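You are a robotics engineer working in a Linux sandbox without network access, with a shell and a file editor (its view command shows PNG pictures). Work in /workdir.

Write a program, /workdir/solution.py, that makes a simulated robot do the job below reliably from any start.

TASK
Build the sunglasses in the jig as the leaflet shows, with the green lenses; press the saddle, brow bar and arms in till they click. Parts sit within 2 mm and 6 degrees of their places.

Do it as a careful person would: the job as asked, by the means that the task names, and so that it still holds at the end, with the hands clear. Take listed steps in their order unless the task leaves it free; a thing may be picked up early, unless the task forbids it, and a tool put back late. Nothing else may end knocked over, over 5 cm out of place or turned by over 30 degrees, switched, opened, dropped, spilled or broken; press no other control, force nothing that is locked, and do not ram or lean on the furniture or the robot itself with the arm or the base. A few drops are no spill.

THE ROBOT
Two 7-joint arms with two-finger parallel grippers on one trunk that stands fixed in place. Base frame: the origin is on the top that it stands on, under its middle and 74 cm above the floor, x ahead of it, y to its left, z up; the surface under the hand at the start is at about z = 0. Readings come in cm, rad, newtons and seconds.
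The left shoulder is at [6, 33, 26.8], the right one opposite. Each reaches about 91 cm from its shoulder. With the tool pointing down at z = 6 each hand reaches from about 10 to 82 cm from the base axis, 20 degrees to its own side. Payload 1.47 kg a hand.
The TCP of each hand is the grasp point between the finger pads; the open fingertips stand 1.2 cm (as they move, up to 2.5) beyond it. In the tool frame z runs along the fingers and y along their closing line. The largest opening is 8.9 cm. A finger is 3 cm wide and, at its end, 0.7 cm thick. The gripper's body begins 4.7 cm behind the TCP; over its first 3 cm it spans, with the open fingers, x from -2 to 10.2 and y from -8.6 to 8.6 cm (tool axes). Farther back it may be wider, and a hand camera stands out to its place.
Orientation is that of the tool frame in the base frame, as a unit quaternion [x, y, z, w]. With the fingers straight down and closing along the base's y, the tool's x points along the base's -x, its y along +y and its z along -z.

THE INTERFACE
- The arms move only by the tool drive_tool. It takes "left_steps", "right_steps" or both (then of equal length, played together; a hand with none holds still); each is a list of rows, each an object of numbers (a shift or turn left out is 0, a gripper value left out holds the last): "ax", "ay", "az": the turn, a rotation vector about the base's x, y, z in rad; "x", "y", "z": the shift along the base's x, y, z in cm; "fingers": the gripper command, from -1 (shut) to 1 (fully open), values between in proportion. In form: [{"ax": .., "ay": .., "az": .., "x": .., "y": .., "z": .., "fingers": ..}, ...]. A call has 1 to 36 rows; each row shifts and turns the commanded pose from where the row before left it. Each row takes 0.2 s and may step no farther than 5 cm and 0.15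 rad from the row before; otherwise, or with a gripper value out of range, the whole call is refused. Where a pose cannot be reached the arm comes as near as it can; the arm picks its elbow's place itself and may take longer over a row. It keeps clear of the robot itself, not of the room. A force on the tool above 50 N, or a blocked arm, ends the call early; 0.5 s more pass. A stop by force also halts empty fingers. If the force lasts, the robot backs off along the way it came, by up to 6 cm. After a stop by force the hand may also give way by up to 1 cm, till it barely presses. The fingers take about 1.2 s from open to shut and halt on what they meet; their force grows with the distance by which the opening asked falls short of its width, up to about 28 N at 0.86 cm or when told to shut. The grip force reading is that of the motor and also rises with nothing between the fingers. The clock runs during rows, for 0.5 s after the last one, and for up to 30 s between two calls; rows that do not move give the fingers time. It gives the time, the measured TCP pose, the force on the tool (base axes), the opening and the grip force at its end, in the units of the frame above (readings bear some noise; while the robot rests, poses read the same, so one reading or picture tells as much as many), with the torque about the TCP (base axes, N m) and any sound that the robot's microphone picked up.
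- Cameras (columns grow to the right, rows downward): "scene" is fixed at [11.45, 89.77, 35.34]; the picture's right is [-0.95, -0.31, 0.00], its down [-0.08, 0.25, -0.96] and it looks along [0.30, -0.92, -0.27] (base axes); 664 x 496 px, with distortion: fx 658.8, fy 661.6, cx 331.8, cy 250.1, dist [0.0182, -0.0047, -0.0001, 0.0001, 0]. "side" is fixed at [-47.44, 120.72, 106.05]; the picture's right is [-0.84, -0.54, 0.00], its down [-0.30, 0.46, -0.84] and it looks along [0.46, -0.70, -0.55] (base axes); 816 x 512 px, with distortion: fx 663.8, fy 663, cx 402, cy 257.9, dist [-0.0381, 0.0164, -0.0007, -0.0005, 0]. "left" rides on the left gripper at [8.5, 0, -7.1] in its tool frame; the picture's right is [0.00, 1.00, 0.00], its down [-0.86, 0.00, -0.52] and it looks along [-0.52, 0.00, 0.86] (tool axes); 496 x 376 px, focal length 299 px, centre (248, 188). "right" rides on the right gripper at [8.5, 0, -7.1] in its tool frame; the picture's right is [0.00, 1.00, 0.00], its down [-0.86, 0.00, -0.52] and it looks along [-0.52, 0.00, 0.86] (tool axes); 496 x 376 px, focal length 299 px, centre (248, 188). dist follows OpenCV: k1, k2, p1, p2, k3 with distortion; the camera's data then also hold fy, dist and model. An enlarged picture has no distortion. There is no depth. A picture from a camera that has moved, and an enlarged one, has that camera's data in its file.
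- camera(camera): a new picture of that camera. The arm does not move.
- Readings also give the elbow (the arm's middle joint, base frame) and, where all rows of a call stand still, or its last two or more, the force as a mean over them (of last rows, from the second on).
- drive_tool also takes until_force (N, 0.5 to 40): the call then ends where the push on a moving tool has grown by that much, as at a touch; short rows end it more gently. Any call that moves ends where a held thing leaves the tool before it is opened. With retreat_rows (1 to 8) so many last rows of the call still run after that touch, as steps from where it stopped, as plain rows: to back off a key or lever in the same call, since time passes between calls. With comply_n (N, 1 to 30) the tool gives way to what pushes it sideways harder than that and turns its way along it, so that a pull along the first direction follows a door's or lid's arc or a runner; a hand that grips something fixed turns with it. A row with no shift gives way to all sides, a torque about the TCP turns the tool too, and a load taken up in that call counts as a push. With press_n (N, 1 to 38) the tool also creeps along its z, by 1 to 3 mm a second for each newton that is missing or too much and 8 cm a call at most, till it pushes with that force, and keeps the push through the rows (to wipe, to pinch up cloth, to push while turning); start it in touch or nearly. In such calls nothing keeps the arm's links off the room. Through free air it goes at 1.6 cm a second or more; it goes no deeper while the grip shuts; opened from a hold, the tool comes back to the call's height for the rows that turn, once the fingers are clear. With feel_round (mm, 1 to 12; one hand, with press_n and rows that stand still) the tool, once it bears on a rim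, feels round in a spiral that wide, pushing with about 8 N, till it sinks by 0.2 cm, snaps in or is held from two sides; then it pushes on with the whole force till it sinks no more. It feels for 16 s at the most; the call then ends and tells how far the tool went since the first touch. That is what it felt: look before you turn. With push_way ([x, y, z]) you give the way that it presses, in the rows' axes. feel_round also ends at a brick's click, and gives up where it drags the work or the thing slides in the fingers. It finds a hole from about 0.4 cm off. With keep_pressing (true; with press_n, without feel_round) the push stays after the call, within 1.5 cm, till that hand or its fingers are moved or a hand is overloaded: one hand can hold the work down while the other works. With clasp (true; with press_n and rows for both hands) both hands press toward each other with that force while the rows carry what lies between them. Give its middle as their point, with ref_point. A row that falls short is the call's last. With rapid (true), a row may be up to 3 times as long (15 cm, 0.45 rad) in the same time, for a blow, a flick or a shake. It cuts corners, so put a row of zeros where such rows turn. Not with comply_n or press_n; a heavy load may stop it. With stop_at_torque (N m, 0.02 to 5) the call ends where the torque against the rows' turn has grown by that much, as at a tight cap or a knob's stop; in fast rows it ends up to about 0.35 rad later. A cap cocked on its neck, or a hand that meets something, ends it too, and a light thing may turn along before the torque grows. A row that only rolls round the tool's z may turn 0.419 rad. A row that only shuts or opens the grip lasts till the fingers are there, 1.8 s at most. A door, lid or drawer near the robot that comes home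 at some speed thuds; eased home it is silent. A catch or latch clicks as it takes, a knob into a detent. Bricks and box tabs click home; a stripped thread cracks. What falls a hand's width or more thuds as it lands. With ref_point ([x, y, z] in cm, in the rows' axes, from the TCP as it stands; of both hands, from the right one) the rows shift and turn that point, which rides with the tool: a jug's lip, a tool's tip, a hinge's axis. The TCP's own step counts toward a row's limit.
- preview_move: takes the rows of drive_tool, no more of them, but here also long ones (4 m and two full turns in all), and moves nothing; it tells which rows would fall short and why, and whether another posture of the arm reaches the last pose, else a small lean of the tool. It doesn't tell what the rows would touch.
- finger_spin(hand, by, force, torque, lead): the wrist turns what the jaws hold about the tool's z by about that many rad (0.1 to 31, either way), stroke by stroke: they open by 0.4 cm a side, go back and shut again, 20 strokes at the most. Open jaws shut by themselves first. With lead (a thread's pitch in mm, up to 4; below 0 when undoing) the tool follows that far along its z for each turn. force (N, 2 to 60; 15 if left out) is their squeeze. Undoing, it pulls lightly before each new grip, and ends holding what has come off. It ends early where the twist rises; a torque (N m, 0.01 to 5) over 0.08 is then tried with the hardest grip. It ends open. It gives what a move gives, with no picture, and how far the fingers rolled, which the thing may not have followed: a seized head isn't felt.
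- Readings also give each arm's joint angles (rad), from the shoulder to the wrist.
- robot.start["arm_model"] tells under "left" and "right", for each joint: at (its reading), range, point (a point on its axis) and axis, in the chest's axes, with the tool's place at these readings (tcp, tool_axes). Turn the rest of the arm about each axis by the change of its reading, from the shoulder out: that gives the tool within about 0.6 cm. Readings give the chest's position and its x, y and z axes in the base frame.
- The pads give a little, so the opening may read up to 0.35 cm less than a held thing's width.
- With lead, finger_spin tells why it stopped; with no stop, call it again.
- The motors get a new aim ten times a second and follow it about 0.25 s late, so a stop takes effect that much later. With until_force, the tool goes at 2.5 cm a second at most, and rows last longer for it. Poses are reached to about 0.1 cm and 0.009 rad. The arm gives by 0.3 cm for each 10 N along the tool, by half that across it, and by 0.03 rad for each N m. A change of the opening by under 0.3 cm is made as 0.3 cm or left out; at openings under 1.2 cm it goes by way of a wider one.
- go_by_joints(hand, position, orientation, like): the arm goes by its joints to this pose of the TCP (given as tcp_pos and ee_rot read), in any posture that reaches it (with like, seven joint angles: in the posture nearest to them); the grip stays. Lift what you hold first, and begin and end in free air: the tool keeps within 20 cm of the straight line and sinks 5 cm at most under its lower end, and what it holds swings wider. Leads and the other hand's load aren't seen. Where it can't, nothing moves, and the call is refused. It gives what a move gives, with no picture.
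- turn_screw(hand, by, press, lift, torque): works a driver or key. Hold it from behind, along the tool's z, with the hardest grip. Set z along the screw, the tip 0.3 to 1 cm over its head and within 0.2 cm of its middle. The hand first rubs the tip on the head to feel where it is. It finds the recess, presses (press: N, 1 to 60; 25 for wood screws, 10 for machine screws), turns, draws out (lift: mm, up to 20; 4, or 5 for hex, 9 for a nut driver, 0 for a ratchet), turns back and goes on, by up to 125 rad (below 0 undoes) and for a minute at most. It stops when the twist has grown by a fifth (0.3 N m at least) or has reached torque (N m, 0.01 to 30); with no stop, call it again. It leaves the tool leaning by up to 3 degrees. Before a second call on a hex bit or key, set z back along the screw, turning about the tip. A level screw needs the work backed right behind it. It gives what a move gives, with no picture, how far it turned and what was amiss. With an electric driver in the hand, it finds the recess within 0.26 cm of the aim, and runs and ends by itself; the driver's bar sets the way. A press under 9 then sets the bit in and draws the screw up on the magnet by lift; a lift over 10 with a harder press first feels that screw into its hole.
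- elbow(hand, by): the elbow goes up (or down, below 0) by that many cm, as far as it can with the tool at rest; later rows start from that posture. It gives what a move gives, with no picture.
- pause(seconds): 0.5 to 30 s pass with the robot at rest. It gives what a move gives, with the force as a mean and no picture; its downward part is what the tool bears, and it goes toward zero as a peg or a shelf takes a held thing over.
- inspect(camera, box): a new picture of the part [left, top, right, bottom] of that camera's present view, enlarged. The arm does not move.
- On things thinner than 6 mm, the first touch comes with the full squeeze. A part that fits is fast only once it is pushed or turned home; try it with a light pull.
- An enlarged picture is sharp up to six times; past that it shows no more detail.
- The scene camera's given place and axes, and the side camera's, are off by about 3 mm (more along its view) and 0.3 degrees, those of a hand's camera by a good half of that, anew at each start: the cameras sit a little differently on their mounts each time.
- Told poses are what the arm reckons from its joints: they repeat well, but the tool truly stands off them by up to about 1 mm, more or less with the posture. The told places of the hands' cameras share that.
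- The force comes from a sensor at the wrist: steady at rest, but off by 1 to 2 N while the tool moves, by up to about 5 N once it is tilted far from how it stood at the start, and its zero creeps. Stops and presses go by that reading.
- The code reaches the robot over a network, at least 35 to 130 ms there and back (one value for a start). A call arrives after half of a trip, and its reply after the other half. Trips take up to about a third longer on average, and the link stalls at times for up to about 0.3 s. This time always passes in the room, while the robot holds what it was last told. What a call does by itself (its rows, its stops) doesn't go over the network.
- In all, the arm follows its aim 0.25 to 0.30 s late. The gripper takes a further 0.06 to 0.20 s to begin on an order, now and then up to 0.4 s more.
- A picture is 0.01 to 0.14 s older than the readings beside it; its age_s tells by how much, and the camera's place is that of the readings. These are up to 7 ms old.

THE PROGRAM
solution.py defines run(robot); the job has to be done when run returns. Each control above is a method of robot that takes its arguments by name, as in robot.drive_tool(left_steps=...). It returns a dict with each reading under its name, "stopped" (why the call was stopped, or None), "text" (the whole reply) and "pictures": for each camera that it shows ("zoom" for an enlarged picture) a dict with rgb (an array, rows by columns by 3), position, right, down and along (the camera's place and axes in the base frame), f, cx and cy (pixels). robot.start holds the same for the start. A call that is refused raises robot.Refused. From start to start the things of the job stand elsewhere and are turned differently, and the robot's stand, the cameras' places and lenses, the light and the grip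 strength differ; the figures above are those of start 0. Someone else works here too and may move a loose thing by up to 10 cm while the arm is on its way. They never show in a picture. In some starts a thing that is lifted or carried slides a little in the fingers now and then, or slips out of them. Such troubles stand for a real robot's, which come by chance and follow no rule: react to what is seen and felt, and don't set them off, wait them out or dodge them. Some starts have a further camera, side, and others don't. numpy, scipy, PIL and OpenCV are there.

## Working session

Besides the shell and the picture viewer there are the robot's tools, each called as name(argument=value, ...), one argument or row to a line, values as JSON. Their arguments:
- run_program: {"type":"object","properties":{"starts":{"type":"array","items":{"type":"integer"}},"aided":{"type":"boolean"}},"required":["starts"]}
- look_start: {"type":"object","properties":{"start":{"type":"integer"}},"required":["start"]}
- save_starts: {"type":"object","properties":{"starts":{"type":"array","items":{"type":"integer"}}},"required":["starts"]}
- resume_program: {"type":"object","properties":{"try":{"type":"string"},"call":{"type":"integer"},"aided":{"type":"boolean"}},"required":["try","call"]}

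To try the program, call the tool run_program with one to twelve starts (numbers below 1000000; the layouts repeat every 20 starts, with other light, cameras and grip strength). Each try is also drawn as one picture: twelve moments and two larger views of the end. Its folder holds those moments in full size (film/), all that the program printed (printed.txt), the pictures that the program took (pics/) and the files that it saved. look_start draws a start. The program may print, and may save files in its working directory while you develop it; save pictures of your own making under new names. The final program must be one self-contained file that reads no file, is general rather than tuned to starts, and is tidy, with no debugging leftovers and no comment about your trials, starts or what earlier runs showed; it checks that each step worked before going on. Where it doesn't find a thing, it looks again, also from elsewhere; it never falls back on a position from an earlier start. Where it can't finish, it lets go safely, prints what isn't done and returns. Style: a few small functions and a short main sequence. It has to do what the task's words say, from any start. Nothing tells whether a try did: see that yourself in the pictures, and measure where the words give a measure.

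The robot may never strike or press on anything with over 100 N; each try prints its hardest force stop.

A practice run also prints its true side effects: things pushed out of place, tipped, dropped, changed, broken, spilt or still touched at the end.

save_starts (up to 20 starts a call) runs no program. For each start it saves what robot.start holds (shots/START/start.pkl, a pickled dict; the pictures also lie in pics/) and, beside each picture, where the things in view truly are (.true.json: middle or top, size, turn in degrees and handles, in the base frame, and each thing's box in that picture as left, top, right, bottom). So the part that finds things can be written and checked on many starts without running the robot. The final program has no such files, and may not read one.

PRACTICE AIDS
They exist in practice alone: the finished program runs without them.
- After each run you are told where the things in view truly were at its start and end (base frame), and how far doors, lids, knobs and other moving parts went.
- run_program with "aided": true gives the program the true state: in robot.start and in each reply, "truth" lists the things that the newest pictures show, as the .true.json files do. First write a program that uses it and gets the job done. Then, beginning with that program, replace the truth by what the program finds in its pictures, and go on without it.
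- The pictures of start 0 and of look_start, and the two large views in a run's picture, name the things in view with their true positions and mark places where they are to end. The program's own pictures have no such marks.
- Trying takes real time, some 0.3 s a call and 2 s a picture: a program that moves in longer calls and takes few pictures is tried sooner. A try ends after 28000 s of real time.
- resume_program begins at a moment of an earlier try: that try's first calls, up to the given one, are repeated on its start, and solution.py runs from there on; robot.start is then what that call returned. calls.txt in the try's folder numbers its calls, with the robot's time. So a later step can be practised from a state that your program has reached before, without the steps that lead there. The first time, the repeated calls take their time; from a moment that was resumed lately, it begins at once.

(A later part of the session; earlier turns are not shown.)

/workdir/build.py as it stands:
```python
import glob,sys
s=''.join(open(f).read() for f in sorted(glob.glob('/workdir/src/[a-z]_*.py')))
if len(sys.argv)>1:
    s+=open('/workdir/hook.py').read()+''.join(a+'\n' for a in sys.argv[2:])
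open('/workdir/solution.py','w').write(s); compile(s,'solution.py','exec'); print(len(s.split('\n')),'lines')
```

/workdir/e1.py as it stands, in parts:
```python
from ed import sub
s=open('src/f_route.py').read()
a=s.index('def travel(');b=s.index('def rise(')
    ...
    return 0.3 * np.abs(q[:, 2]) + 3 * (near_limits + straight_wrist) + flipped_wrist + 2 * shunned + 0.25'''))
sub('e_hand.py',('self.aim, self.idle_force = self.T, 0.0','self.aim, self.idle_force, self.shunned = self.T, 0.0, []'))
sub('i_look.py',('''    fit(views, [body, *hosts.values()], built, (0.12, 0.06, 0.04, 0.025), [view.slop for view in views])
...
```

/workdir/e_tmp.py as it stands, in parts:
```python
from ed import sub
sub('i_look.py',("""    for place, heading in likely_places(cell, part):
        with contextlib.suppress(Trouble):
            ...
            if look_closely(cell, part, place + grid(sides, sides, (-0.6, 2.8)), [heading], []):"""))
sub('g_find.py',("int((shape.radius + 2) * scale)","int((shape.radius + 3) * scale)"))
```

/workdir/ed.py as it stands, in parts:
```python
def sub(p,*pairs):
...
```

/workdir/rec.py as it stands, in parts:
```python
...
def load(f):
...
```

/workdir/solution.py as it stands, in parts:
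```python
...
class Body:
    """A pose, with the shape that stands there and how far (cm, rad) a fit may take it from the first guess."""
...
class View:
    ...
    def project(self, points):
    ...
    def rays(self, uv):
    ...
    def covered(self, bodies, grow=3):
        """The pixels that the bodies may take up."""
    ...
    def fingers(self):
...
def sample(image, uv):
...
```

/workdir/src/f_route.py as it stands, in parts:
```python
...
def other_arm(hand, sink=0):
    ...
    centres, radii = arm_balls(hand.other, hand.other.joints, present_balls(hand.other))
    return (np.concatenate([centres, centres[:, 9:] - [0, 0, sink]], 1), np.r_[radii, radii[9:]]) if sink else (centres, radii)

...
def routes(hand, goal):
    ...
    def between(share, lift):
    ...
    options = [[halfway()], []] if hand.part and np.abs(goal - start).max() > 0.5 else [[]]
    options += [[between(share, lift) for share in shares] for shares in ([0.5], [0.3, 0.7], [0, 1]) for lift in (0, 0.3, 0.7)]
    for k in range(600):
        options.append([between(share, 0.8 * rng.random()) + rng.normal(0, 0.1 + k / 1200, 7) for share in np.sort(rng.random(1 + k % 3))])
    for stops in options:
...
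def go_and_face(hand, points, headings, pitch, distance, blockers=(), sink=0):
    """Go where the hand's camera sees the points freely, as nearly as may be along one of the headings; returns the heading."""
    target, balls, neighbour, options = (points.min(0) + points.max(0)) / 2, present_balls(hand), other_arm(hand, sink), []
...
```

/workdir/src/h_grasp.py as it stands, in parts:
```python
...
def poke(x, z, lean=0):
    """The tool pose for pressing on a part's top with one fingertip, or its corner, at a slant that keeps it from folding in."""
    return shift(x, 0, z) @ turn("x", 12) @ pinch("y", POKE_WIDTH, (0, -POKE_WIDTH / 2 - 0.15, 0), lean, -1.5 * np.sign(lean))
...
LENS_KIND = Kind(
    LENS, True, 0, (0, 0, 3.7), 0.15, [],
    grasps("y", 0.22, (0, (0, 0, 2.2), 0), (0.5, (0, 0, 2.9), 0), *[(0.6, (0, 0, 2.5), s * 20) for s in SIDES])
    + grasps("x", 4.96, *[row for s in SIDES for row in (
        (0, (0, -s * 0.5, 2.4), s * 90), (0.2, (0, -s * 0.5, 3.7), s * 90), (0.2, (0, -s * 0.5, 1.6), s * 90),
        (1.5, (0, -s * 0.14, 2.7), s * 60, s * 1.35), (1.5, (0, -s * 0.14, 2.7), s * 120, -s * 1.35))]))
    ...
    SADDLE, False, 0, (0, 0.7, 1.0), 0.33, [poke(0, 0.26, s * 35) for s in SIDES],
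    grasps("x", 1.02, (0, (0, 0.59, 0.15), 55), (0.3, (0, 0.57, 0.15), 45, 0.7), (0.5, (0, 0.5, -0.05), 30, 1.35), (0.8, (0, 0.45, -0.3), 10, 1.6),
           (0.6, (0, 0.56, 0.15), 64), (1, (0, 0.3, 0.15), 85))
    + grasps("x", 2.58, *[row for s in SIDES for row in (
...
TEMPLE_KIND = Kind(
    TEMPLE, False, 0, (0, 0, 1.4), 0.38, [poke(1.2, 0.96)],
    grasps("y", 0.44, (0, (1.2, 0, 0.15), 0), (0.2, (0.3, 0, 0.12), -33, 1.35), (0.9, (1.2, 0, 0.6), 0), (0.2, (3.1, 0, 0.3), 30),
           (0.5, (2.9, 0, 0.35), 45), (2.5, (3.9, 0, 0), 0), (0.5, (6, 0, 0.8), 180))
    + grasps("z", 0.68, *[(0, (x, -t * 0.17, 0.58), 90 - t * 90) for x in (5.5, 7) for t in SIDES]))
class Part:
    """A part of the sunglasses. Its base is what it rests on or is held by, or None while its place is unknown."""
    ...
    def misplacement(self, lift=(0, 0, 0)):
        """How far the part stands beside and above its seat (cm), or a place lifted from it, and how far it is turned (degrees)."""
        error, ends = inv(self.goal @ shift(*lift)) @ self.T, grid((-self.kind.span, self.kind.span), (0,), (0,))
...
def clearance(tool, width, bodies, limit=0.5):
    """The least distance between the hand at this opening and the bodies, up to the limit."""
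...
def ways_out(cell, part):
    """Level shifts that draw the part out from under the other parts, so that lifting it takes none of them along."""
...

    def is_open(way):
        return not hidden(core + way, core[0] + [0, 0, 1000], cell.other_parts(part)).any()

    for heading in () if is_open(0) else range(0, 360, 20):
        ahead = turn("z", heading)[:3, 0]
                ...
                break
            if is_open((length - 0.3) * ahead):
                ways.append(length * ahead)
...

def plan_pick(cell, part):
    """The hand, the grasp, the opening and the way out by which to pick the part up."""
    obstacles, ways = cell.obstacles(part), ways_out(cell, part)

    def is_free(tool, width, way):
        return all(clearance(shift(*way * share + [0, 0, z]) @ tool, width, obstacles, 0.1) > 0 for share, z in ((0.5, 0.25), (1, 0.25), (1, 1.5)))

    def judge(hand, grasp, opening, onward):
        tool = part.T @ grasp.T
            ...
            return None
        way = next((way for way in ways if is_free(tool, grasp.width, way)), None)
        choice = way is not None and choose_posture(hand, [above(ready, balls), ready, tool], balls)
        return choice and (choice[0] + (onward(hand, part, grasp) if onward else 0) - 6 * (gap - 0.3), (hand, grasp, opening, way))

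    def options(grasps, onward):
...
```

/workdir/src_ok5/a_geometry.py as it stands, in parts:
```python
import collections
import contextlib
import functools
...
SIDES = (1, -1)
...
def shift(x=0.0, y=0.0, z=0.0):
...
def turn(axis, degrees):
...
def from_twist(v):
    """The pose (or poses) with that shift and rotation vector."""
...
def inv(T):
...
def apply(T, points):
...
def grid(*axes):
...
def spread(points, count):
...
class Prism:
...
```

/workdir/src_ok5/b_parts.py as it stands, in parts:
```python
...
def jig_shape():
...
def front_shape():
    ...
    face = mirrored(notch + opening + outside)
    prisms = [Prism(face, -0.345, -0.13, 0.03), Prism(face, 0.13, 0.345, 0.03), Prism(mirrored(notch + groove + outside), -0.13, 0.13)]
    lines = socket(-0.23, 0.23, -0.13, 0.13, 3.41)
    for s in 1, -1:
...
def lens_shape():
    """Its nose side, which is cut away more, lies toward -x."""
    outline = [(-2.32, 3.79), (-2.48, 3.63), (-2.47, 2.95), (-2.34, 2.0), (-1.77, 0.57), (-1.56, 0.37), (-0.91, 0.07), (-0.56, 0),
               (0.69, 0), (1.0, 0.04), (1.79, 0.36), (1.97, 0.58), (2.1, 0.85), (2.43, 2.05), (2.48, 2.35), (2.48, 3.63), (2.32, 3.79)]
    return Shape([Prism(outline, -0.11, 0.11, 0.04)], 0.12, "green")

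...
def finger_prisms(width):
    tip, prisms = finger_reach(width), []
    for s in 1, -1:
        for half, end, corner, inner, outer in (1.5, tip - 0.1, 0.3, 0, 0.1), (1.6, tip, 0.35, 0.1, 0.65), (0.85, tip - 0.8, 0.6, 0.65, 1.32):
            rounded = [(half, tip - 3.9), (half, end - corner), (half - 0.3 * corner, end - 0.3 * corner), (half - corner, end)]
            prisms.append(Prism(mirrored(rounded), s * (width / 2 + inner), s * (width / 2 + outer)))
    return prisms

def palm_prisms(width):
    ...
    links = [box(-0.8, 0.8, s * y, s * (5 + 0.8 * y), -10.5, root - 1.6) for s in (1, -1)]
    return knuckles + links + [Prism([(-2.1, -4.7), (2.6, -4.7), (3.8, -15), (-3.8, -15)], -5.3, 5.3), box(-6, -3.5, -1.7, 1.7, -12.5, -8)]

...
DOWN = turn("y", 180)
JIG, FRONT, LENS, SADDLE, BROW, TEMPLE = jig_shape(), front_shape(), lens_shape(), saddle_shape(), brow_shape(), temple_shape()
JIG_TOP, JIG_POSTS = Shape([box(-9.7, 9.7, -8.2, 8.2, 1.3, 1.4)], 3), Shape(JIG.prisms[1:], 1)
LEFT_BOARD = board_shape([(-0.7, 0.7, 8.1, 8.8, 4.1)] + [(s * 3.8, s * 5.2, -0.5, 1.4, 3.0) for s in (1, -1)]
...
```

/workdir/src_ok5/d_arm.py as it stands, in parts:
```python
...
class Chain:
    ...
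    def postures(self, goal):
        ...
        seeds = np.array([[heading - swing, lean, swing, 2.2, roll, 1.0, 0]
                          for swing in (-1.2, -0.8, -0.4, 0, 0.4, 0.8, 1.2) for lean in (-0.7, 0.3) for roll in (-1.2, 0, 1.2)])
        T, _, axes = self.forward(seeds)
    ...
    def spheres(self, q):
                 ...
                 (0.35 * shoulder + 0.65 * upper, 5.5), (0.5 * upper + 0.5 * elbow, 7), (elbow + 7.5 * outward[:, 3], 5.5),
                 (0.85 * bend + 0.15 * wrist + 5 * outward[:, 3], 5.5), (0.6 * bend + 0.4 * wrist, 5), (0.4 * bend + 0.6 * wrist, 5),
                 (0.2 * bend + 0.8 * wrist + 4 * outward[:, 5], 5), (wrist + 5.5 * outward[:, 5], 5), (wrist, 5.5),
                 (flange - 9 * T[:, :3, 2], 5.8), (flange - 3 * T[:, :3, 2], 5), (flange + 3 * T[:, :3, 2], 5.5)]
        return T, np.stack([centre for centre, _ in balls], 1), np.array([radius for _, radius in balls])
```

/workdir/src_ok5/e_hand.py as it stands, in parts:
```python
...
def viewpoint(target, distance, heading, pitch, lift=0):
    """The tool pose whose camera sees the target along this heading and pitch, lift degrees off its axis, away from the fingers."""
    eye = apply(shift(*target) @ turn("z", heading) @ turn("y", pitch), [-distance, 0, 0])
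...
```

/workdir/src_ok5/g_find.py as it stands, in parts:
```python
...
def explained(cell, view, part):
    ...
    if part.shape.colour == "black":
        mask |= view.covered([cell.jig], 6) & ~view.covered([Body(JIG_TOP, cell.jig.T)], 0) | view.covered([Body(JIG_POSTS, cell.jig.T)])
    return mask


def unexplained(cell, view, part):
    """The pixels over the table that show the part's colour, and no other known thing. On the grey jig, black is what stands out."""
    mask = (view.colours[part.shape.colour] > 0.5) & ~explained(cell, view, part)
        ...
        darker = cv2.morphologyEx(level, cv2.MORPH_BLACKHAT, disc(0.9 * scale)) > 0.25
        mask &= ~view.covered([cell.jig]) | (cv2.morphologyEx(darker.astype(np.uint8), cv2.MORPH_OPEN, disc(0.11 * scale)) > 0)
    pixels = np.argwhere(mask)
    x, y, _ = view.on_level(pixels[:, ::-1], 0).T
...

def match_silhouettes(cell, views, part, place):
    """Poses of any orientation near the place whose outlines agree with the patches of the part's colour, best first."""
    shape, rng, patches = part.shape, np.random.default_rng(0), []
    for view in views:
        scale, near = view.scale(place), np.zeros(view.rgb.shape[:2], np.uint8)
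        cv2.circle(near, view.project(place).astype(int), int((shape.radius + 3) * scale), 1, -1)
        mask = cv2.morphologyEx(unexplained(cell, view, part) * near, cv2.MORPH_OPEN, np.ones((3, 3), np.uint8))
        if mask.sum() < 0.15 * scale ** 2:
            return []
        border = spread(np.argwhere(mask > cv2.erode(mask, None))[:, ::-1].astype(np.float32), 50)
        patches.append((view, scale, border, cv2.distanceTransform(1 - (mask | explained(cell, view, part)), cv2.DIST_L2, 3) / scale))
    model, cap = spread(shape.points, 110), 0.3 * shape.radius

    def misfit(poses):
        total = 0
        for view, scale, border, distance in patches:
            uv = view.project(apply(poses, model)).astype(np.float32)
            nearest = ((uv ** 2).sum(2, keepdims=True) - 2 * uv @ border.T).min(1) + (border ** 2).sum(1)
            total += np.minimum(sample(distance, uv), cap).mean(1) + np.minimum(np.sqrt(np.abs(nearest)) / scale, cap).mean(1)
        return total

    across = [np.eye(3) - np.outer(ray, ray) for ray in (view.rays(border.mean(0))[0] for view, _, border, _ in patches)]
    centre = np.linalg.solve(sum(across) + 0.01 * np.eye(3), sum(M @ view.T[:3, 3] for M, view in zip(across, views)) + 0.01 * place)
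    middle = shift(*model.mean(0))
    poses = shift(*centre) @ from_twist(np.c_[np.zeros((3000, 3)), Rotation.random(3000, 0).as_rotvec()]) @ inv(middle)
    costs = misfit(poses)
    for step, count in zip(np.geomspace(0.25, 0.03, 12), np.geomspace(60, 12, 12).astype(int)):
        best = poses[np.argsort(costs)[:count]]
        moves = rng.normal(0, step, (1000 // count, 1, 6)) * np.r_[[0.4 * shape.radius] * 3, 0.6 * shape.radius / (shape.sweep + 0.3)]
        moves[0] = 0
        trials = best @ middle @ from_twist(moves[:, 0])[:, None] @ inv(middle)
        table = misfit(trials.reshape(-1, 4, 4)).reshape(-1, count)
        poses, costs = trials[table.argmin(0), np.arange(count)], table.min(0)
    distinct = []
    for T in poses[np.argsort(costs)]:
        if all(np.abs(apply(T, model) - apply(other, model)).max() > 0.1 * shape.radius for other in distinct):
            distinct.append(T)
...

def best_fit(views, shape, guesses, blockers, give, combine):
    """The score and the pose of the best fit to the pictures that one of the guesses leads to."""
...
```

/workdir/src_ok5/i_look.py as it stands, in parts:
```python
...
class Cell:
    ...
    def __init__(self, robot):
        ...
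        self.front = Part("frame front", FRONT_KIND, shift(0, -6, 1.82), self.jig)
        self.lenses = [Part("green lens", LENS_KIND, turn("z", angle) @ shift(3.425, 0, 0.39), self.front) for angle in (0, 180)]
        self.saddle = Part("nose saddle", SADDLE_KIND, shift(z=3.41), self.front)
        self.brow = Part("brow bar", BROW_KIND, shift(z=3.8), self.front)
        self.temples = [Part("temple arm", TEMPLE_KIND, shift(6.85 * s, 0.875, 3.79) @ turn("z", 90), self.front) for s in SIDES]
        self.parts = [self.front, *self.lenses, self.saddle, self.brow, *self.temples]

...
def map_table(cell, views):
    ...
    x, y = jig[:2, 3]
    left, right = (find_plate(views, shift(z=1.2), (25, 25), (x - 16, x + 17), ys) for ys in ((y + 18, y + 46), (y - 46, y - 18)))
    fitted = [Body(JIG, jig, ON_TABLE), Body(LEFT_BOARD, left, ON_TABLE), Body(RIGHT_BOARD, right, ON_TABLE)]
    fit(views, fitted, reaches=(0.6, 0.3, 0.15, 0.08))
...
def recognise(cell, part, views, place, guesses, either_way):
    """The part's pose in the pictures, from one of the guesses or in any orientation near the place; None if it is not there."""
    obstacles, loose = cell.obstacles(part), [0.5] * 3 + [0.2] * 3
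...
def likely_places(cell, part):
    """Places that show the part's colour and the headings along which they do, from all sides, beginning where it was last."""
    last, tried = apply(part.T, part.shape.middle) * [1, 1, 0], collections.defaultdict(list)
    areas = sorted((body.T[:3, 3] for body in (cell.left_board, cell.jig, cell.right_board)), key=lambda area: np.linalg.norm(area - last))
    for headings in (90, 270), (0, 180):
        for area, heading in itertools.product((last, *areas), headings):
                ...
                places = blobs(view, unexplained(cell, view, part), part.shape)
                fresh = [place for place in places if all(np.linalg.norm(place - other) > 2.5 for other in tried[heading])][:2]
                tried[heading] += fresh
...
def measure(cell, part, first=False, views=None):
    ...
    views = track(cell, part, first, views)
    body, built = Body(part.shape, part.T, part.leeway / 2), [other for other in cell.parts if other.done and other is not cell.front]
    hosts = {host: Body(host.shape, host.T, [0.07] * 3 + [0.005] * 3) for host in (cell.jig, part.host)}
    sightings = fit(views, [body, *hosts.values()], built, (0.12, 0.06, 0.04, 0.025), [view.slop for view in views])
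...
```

```bash
cd /workdir && python build.py dev >/dev/null && bash pl.sh > /tmp/pl_a.txt 2>&1; python - <<'E'
from ed import sub
sub('a_geometry.py',('import collections\n','''"""Builds the sunglasses in the jig: frame front, two green lenses, nose saddle, brow bar and two temple arms.

The hands' cameras find each thing by fitting its shape to their pictures. One hand sets a part into its seat while
the other's camera watches; then a fingertip presses it till it clicks. Lengths are in cm, forces in N.
"""

import collections
'''))
sub('b_parts.py',
('''Prism(face, 0.13, 0.345, 0.03), Prism(mirrored(notch + groove''','''Prism(face, 0.13, 0.345, 0.03),
              Prism(mirrored(notch + groove'''),
('''(-1.56, 0.37), (-0.91, 0.07), (-0.56, 0),
               (0.69, 0), (1.0, 0.04), (1.79, 0.36), (1.97, 0.58), (2.1, 0.85), (2.43, 2.05), (2.48, 2.35), (2.48, 3.63), (2.32, 3.79)]''',
'''(-1.56, 0.37),
               (-0.91, 0.07), (-0.56, 0), (0.69, 0), (1.0, 0.04), (1.79, 0.36), (1.97, 0.58),
               (2.1, 0.85), (2.43, 2.05), (2.48, 2.35), (2.48, 3.63), (2.32, 3.79)]'''),
('''    tip, prisms = finger_reach(width), []
    for s in 1, -1:
        for half, end, corner, inner, outer in (1.5, tip - 0.1, 0.3, 0, 0.1), (1.6, tip, 0.35, 0.1, 0.65), (0.85, tip - 0.8, 0.6, 0.65, 1.32):
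            rounded = [(half, tip - 3.9), (half, end - corner), (half - 0.3 * corner, end - 0.3 * corner), (half - corner, end)]
            prisms.append(Prism(mirrored(rounded), s * (width / 2 + inner), s * (width / 2 + outer)))
''','''    tip, prisms = finger_reach(width), []
    layers = (1.5, tip - 0.1, 0.3, 0, 0.1), (1.6, tip, 0.35, 0.1, 0.65), (0.85, tip - 0.8, 0.6, 0.65, 1.32)
    for s, (half, end, corner, inner, outer) in itertools.product(SIDES, layers):
        rounded = [(half, tip - 3.9), (half, end - corner), (half - 0.3 * corner, end - 0.3 * corner), (half - corner, end)]
        prisms.append(Prism(mirrored(rounded), s * (width / 2 + inner), s * (width / 2 + outer)))
'''),
('''    return knuckles + links + [Prism([(-2.1, -4.7), (2.6, -4.7), (3.8, -15), (-3.8, -15)], -5.3, 5.3), box(-6, -3.5, -1.7, 1.7, -12.5, -8)]''',
'''    body = [Prism([(-2.1, -4.7), (2.6, -4.7), (3.8, -15), (-3.8, -15)], -5.3, 5.3), box(-6, -3.5, -1.7, 1.7, -12.5, -8)]
    return knuckles + links + body'''),
('''JIG, FRONT, LENS, SADDLE, BROW, TEMPLE = jig_shape(), front_shape(), lens_shape(), saddle_shape(), brow_shape(), temple_shape()
''','''FRONT, LENS, SADDLE, BROW, TEMPLE = front_shape(), lens_shape(), saddle_shape(), brow_shape(), temple_shape()
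JIG = jig_shape()
'''))
sub('d_arm.py',
('''for swing in (-1.2, -0.8, -0.4, 0, 0.4, 0.8, 1.2) for lean in (-0.7, 0.3) for roll in (-1.2, 0, 1.2)])''',
 '''for swing, lean, roll in grid(np.linspace(-1.2, 1.2, 7), (-0.7, 0.3), (-1.2, 0, 1.2))])'''),
('''(0.6 * bend + 0.4 * wrist, 5), (0.4 * bend + 0.6 * wrist, 5),
                 (0.2 * bend + 0.8 * wrist + 4 * outward[:, 5], 5), (wrist + 5.5 * outward[:, 5], 5), (wrist, 5.5),''',
'''(0.6 * bend + 0.4 * wrist, 5),
                 (0.4 * bend + 0.6 * wrist, 5), (0.2 * bend + 0.8 * wrist + 4 * outward[:, 5], 5),
                 (wrist + 5.5 * outward[:, 5], 5), (wrist, 5.5),'''))
sub('e_hand.py',('''"""The tool pose whose camera sees the target along this heading and pitch, lift degrees off its axis, away from the fingers."""''',
'''"""The tool pose whose camera sees the target along this heading and pitch, lift degrees above its axis."""'''))
sub('f_route.py',
('''    return (np.concatenate([centres, centres[:, 9:] - [0, 0, sink]], 1), np.r_[radii, radii[9:]]) if sink else (centres, radii)''',
'''    if sink:
        return np.concatenate([centres, centres[:, 9:] - [0, 0, sink]], 1), np.r_[radii, radii[9:]]
    return centres, radii'''),
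('''    options += [[between(share, lift) for share in shares] for shares in ([0.5], [0.3, 0.7], [0, 1]) for lift in (0, 0.3, 0.7)]
    for k in range(600):
        options.append([between(share, 0.8 * rng.random()) + rng.normal(0, 0.1 + k / 1200, 7) for share in np.sort(rng.random(1 + k % 3))])''',
'''    for shares, lift in itertools.product(([0.5], [0.3, 0.7], [0, 1]), (0, 0.3, 0.7)):
        options.append([between(share, lift) for share in shares])
    for k in range(600):
        shares = np.sort(rng.random(1 + k % 3))
        options.append([between(share, 0.8 * rng.random()) + rng.normal(0, 0.1 + k / 1200, 7) for share in shares])'''),
('''"""Go where the hand's camera sees the points freely, as nearly as may be along one of the headings; returns the heading."""''',
'''"""Go where the hand's camera sees the points freely, nearly along one of the headings; returns the heading."""'''))
sub('g_find.py',
('''        mask |= view.covered([cell.jig], 6) & ~view.covered([Body(JIG_TOP, cell.jig.T)], 0) | view.covered([Body(JIG_POSTS, cell.jig.T)])
''','''        mask |= view.covered([cell.jig], 6) & ~view.covered([Body(JIG_TOP, cell.jig.T)], 0)
        mask |= view.covered([Body(JIG_POSTS, cell.jig.T)])
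'''),
('''"""The pixels over the table that show the part's colour, and no other known thing. On the grey jig, black is what stands out."""''',
'''"""The pixels over the table that show the part's colour and no known thing. On the jig, black has to stand out."""'''),
('''        mask &= ~view.covered([cell.jig]) | (cv2.morphologyEx(darker.astype(np.uint8), cv2.MORPH_OPEN, disc(0.11 * scale)) > 0)
''','''        darker = cv2.morphologyEx(darker.astype(np.uint8), cv2.MORPH_OPEN, disc(0.11 * scale)) > 0
        mask &= ~view.covered([cell.jig]) | darker
'''),
('''def match_silhouettes(cell, views, part, place):
    """Poses of any orientation near the place whose outlines agree with the patches of the part's colour, best first."""
    shape, rng, patches = part.shape, np.random.default_rng(0), []
    for view in views:
        scale, near = view.scale(place), np.zeros(view.rgb.shape[:2], np.uint8)
        cv2.circle(near, view.project(place).astype(int), int((shape.radius + 3) * scale), 1, -1)
        mask = cv2.morphologyEx(unexplained(cell, view, part) * near, cv2.MORPH_OPEN, np.ones((3, 3), np.uint8))
        if mask.sum() < 0.15 * scale ** 2:
            return []
        border = spread(np.argwhere(mask > cv2.erode(mask, None))[:, ::-1].astype(np.float32), 50)
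        patches.append((view, scale, border, cv2.distanceTransform(1 - (mask | explained(cell, view, part)), cv2.DIST_L2, 3) / scale))
    model, cap = spread(shape.points, 110), 0.3 * shape.radius

    def misfit(poses):
        total = 0
        for view, scale, border, distance in patches:
            uv = view.project(apply(poses, model)).astype(np.float32)
            nearest = ((uv ** 2).sum(2, keepdims=True) - 2 * uv @ border.T).min(1) + (border ** 2).sum(1)
            total += np.minimum(sample(distance, uv), cap).mean(1) + np.minimum(np.sqrt(np.abs(nearest)) / scale, cap).mean(1)
        return total

    across = [np.eye(3) - np.outer(ray, ray) for ray in (view.rays(border.mean(0))[0] for view, _, border, _ in patches)]
    centre = np.linalg.solve(sum(across) + 0.01 * np.eye(3), sum(M @ view.T[:3, 3] for M, view in zip(across, views)) + 0.01 * place)
    middle = shift(*model.mean(0))
    poses = shift(*centre) @ from_twist(np.c_[np.zeros((3000, 3)), Rotation.random(3000, 0).as_rotvec()]) @ inv(middle)
    costs = misfit(poses)
    for step, count in zip(np.geomspace(0.25, 0.03, 12), np.geomspace(60, 12, 12).astype(int)):
        best = poses[np.argsort(costs)[:count]]
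        moves = rng.normal(0, step, (1000 // count, 1, 6)) * np.r_[[0.4 * shape.radius] * 3, 0.6 * shape.radius / (shape.sweep + 0.3)]
        moves[0] = 0
        trials = best @ middle @ from_twist(moves[:, 0])[:, None] @ inv(middle)
        table = misfit(trials.reshape(-1, 4, 4)).reshape(-1, count)
        poses, costs = trials[table.argmin(0), np.arange(count)], table.min(0)
    distinct = []
    for T in poses[np.argsort(costs)]:
        if all(''','''def colour_patch(cell, view, part, place):
    """The patch of the part's colour near the place: pixels per cm, its border, and each pixel's distance from it."""
    scale, near = view.scale(place), np.zeros(view.rgb.shape[:2], np.uint8)
    cv2.circle(near, view.project(place).astype(int), int((part.shape.radius + 3) * scale), 1, -1)
    mask = cv2.morphologyEx(unexplained(cell, view, part) * near, cv2.MORPH_OPEN, np.ones((3, 3), np.uint8))
    if mask.sum() < 0.15 * scale ** 2:
        return None
    border = spread(np.argwhere(mask > cv2.erode(mask, None))[:, ::-1].astype(np.float32), 50)
    return scale, border, cv2.distanceTransform(1 - (mask | explained(cell, view, part)), cv2.DIST_L2, 3) / scale


def triangulate(views, pixels, guess):
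    """The point nearest to the rays through one pixel of each view."""
    H, g = 0.01 * np.eye(3), 0.01 * guess
    for view, uv in zip(views, pixels):
        across = np.eye(3) - view.rays(uv).T @ view.rays(uv)
        H, g = H + across, g + across @ view.T[:3, 3]
    return np.linalg.solve(H, g)


def random_search(shape, middle, centre, misfit):
    """Poses with the shape's middle near the centre, improved by ever smaller random steps; the least misfit first."""
    rng, stride = np.random.default_rng(0), shape.radius * np.r_[[0.4] * 3, 0.6 / (shape.sweep + 0.3)]
    poses = shift(*centre) @ from_twist(np.c_[np.zeros((3000, 3)), Rotation.random(3000, 0).as_rotvec()]) @ shift(*-middle)
    costs = misfit(poses)
    for step, count in zip(np.geomspace(0.25, 0.03, 12), np.geomspace(60, 12, 12).astype(int)):
        moves = rng.normal(0, step, (1000 // count, 6)) * stride
        moves[0] = 0
        trials = poses[np.argsort(costs)[:count]] @ shift(*middle) @ from_twist(moves)[:, None] @ shift(*-middle)
        table = misfit(trials.reshape(-1, 4, 4)).reshape(-1, count)
        poses, costs = trials[table.argmin(0), np.arange(count)], table.min(0)
    return poses[np.argsort(costs)]


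def match_silhouettes(cell, views, part, place):
    """Poses of any orientation near the place whose outlines agree with the patches of the part's colour, best first."""
    shape, patches = part.shape, [colour_patch(cell, view, part, place) for view in views]
    if not all(patches):
        return []
    model, cap = spread(shape.points, 110), 0.3 * shape.radius

    def misfit(poses):
        total = 0
        for view, (scale, border, distance) in zip(views, patches):
            uv = view.project(apply(poses, model)).astype(np.float32)
            nearest = ((uv ** 2).sum(2, keepdims=True) - 2 * uv @ border.T).min(1) + (border ** 2).sum(1)
            outside, uncovered = sample(distance, uv), np.sqrt(np.abs(nearest)) / scale
            total += np.minimum(outside, cap).mean(1) + np.minimum(uncovered, cap).mean(1)
        return total

    distinct, centre = [], triangulate(views, [border.mean(0) for _, border, _ in patches], place)
    for T in random_search(shape, model.mean(0), centre, misfit):
        if all('''))
sub('h_grasp.py',
('''"""The tool pose for pressing on a part's top with one fingertip, or its corner, at a slant that keeps it from folding in."""''',
'''"""The tool pose for pressing on a part with one fingertip, or its corner, at a slant that keeps it from folding in."""'''),
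('''(0.5, (0, 0.5, -0.05), 30, 1.35), (0.8, (0, 0.45, -0.3), 10, 1.6),
           (0.6, (0, 0.56''','''(0.5, (0, 0.5, -0.05), 30, 1.35),
           (0.8, (0, 0.45, -0.3), 10, 1.6), (0.6, (0, 0.56'''),
('''(0.9, (1.2, 0, 0.6), 0), (0.2, (3.1, 0, 0.3), 30),
           (0.5, (2.9''','''(0.9, (1.2, 0, 0.6), 0),
           (0.2, (3.1, 0, 0.3), 30), (0.5, (2.9'''),
('''"""How far the part stands beside and above its seat (cm), or a place lifted from it, and how far it is turned (degrees)."""''',
'''"""How far (cm) the part stands beside and above its seat, or a place lifted from it, and its turn in degrees."""'''),
('''    def is_open(way):''','''    def is_uncovered(way):'''),('if is_open(0)','if is_uncovered(0)'),('if is_open((length','if is_uncovered((length'),
('''def plan_pick(cell, part):
    """The hand, the grasp, the opening and the way out by which to pick the part up."""
    obstacles, ways = cell.obstacles(part), ways_out(cell, part)

    def is_free(tool, width, way):
        return all(clearance(shift(*way * share + [0, 0, z]) @ tool, width, obstacles, 0.1) > 0 for share, z in ((0.5, 0.25), (1, 0.25), (1, 1.5)))

''','''def can_withdraw(tool, width, way, obstacles):
    """Whether the hand can go along the way and then up."""
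    shifts = (way * share + [0, 0, z] for share, z in ((0.5, 0.25), (1, 0.25), (1, 1.5)))
    return all(clearance(shift(*offset) @ tool, width, obstacles, 0.1) > 0 for offset in shifts)


def plan_pick(cell, part):
    """The hand, the grasp, the opening and the way out by which to pick the part up."""
    obstacles, ways = cell.obstacles(part), ways_out(cell, part)

'''),
('if is_free(tool, grasp.width, way))','if can_withdraw(tool, grasp.width, way, obstacles))'),
('''        return choice and (choice[0] + (onward(hand, part, grasp) if onward else 0) - 6 * (gap - 0.3), (hand, grasp, opening, way))
''','''        if not choice:
            return None
        return choice[0] + (onward(hand, part, grasp) if onward else 0) - 6 * (gap - 0.3), (hand, grasp, opening, way)
'''))
sub('i_look.py',
('''        self.lenses = [Part("green lens", LENS_KIND, turn("z", angle) @ shift(3.425, 0, 0.39), self.front) for angle in (0, 180)]''',
'''        self.lenses = [Part("green lens", LENS_KIND, turn("z", a) @ shift(3.425, 0, 0.39), self.front) for a in (0, 180)]'''),
('''        self.temples = [Part("temple arm", TEMPLE_KIND, shift(6.85 * s, 0.875, 3.79) @ turn("z", 90), self.front) for s in SIDES]''',
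'''        self.temples = [Part("temple arm", TEMPLE_KIND, shift(6.85 * s, 0.875, 3.79) @ turn("z", 90), self.front)
                        for s in SIDES]'''),
('''    left, right = (find_plate(views, shift(z=1.2), (25, 25), (x - 16, x + 17), ys) for ys in ((y + 18, y + 46), (y - 46, y - 18)))
''','''    left = find_plate(views, shift(z=1.2), (25, 25), (x - 16, x + 17), (y + 18, y + 46))
    right = find_plate(views, shift(z=1.2), (25, 25), (x - 16, x + 17), (y - 46, y - 18))
'''),
('''"""The part's pose in the pictures, from one of the guesses or in any orientation near the place; None if it is not there."""''',
'''"""The part's pose in the pictures, from one of the guesses or in any orientation near the place, or None."""'''),
('''"""Places that show the part's colour and the headings along which they do, from all sides, beginning where it was last."""''',
'''"""Places that show the part's colour and the headings along which they do, beginning where it was last."""'''),
('''    areas = sorted((body.T[:3, 3] for body in (cell.left_board, cell.jig, cell.right_board)), key=lambda area: np.linalg.norm(area - last))
''','''    areas = [body.T[:3, 3] for body in (cell.left_board, cell.jig, cell.right_board)]
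    areas.sort(key=lambda area: np.linalg.norm(area - last))
'''),
('''                fresh = [place for place in places if all(np.linalg.norm(place - other) > 2.5 for other in tried[heading])][:2]''',
'''                fresh = [place for place in places if all(np.linalg.norm(place - old) > 2.5 for old in tried[heading])][:2]'''),
('''    body, built = Body(part.shape, part.T, part.leeway / 2), [other for other in cell.parts if other.done and other is not cell.front]
''','''    body = Body(part.shape, part.T, part.leeway / 2)
    built = [other for other in cell.parts if other.done and other is not cell.front]
'''))
E
cp solution.py /tmp/old_solution.py; python build.py dev; awk 'length>126 {print FILENAME":"FNR": "$0}' src/*.py;  bash pl.sh > /tmp/pl_b.txt 2>&1; diff <(sed 's/ [0-9]s//g' /tmp/pl_a.txt) <(sed 's/ [0-9]s//g' /tmp/pl_b.txt) | cut -c1-260; head -12 off.py
```

```text
2061 lines
"""offline planner harness: kinematic robot, true poses"""
import glob,pickle,time,sys,types
for f in sorted(glob.glob('/workdir/src/[a-z]_*.py')): exec(compile(open(f).read(),f,'exec'))
from tr import truth
np.set_printoptions(precision=2,suppress=True,linewidth=200)
def tw(T):
    v=to_twist(T); return np.r_[v[:3],np.degrees(v[3:])]
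def pose(t): return shift(*t['centre'][:2])@turn('z',t['yaw'])
class Refused(Exception): pass
class Fake:
    Refused=Refused
    def __init__(s,n):
```

```bash
cd /workdir && cat > t_eq.py <<'E'
from rec import *
import re as _re, off
old=open('/workdir/src_ok5/g_find.py').read()
old=old[old.index('def match_silhouettes'):old.index('def best_fit')].replace('def match_silhouettes','def old_match')
exec(old, off.__dict__)
for f in ['065_start213/r036','065_start213/r052','065_start303/r004','065_start209/r017','065_start303/r047','065_start209/r008']:
    c,p,V,d=load('runs/%s.pkl'%f)
    a=off.old_match(c,V,p,d['place']); b=off.match_silhouettes(c,V,p,d['place'])
    print(f,len(a),len(b),[float(np.abs(x-y).max().round(6)) for x,y in zip(a,b)])
E
python t_eq.py
```

```text
065_start213/r036 4 4 [0.0, 0.0, 0.0, 0.0]
065_start213/r052 4 4 [0.0, 0.0, 0.0, 0.0]
065_start303/r004 1 1 [0.0]
065_start209/r017 2 2 [0.0, 0.0]
065_start303/r047 4 4 [0.0, 0.0, 0.0, 0.0]
065_start209/r008 1 1 [0.0]
```

```bash
cd /workdir && python build.py && rm -rf src_ok6 && cp -r src src_ok6 && cp solution.py final_v1.py && grep -cE "pickle|truth|/workdir|open\(|DEV HOOK" solution.py; tail -22 solution.py; head -5 runs/065_start213/calls.txt; grep -c snap runs/065_start213/calls.txt
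```

```text
1885 lines
0
            return step(cell, *arguments)
        except (Trouble, cell.robot.Refused) as trouble:
            print("Trouble:", trouble)
    raise Trouble("too many tries")


def run(robot):
    cell = Cell(robot)
    try:
        for step in survey, calibrate, survey, stock_take:
            persist(cell, step, tries=3)
        for part in cell.front, cell.saddle:
            part.rest_on(None, cell.left_board.T)
            persist(cell, locate, part, tries=2)
        for part in cell.parts:
            persist(cell, fit_part, part)
            part.rest_on(part.host, part.T if part is cell.front else part.goal)
            part.done = True
    except Trouble:
        print("Not done:", ", ".join(part.name for part in cell.parts if not part.done))
    with contextlib.suppress(Trouble):
        persist(cell, clear_away, tries=3)
1 1.6 s go_by_joints
2 3.6 s go_by_joints
3 3.9 s camera
4 4.0 s camera
5 6.9 s go_by_joints
0
```

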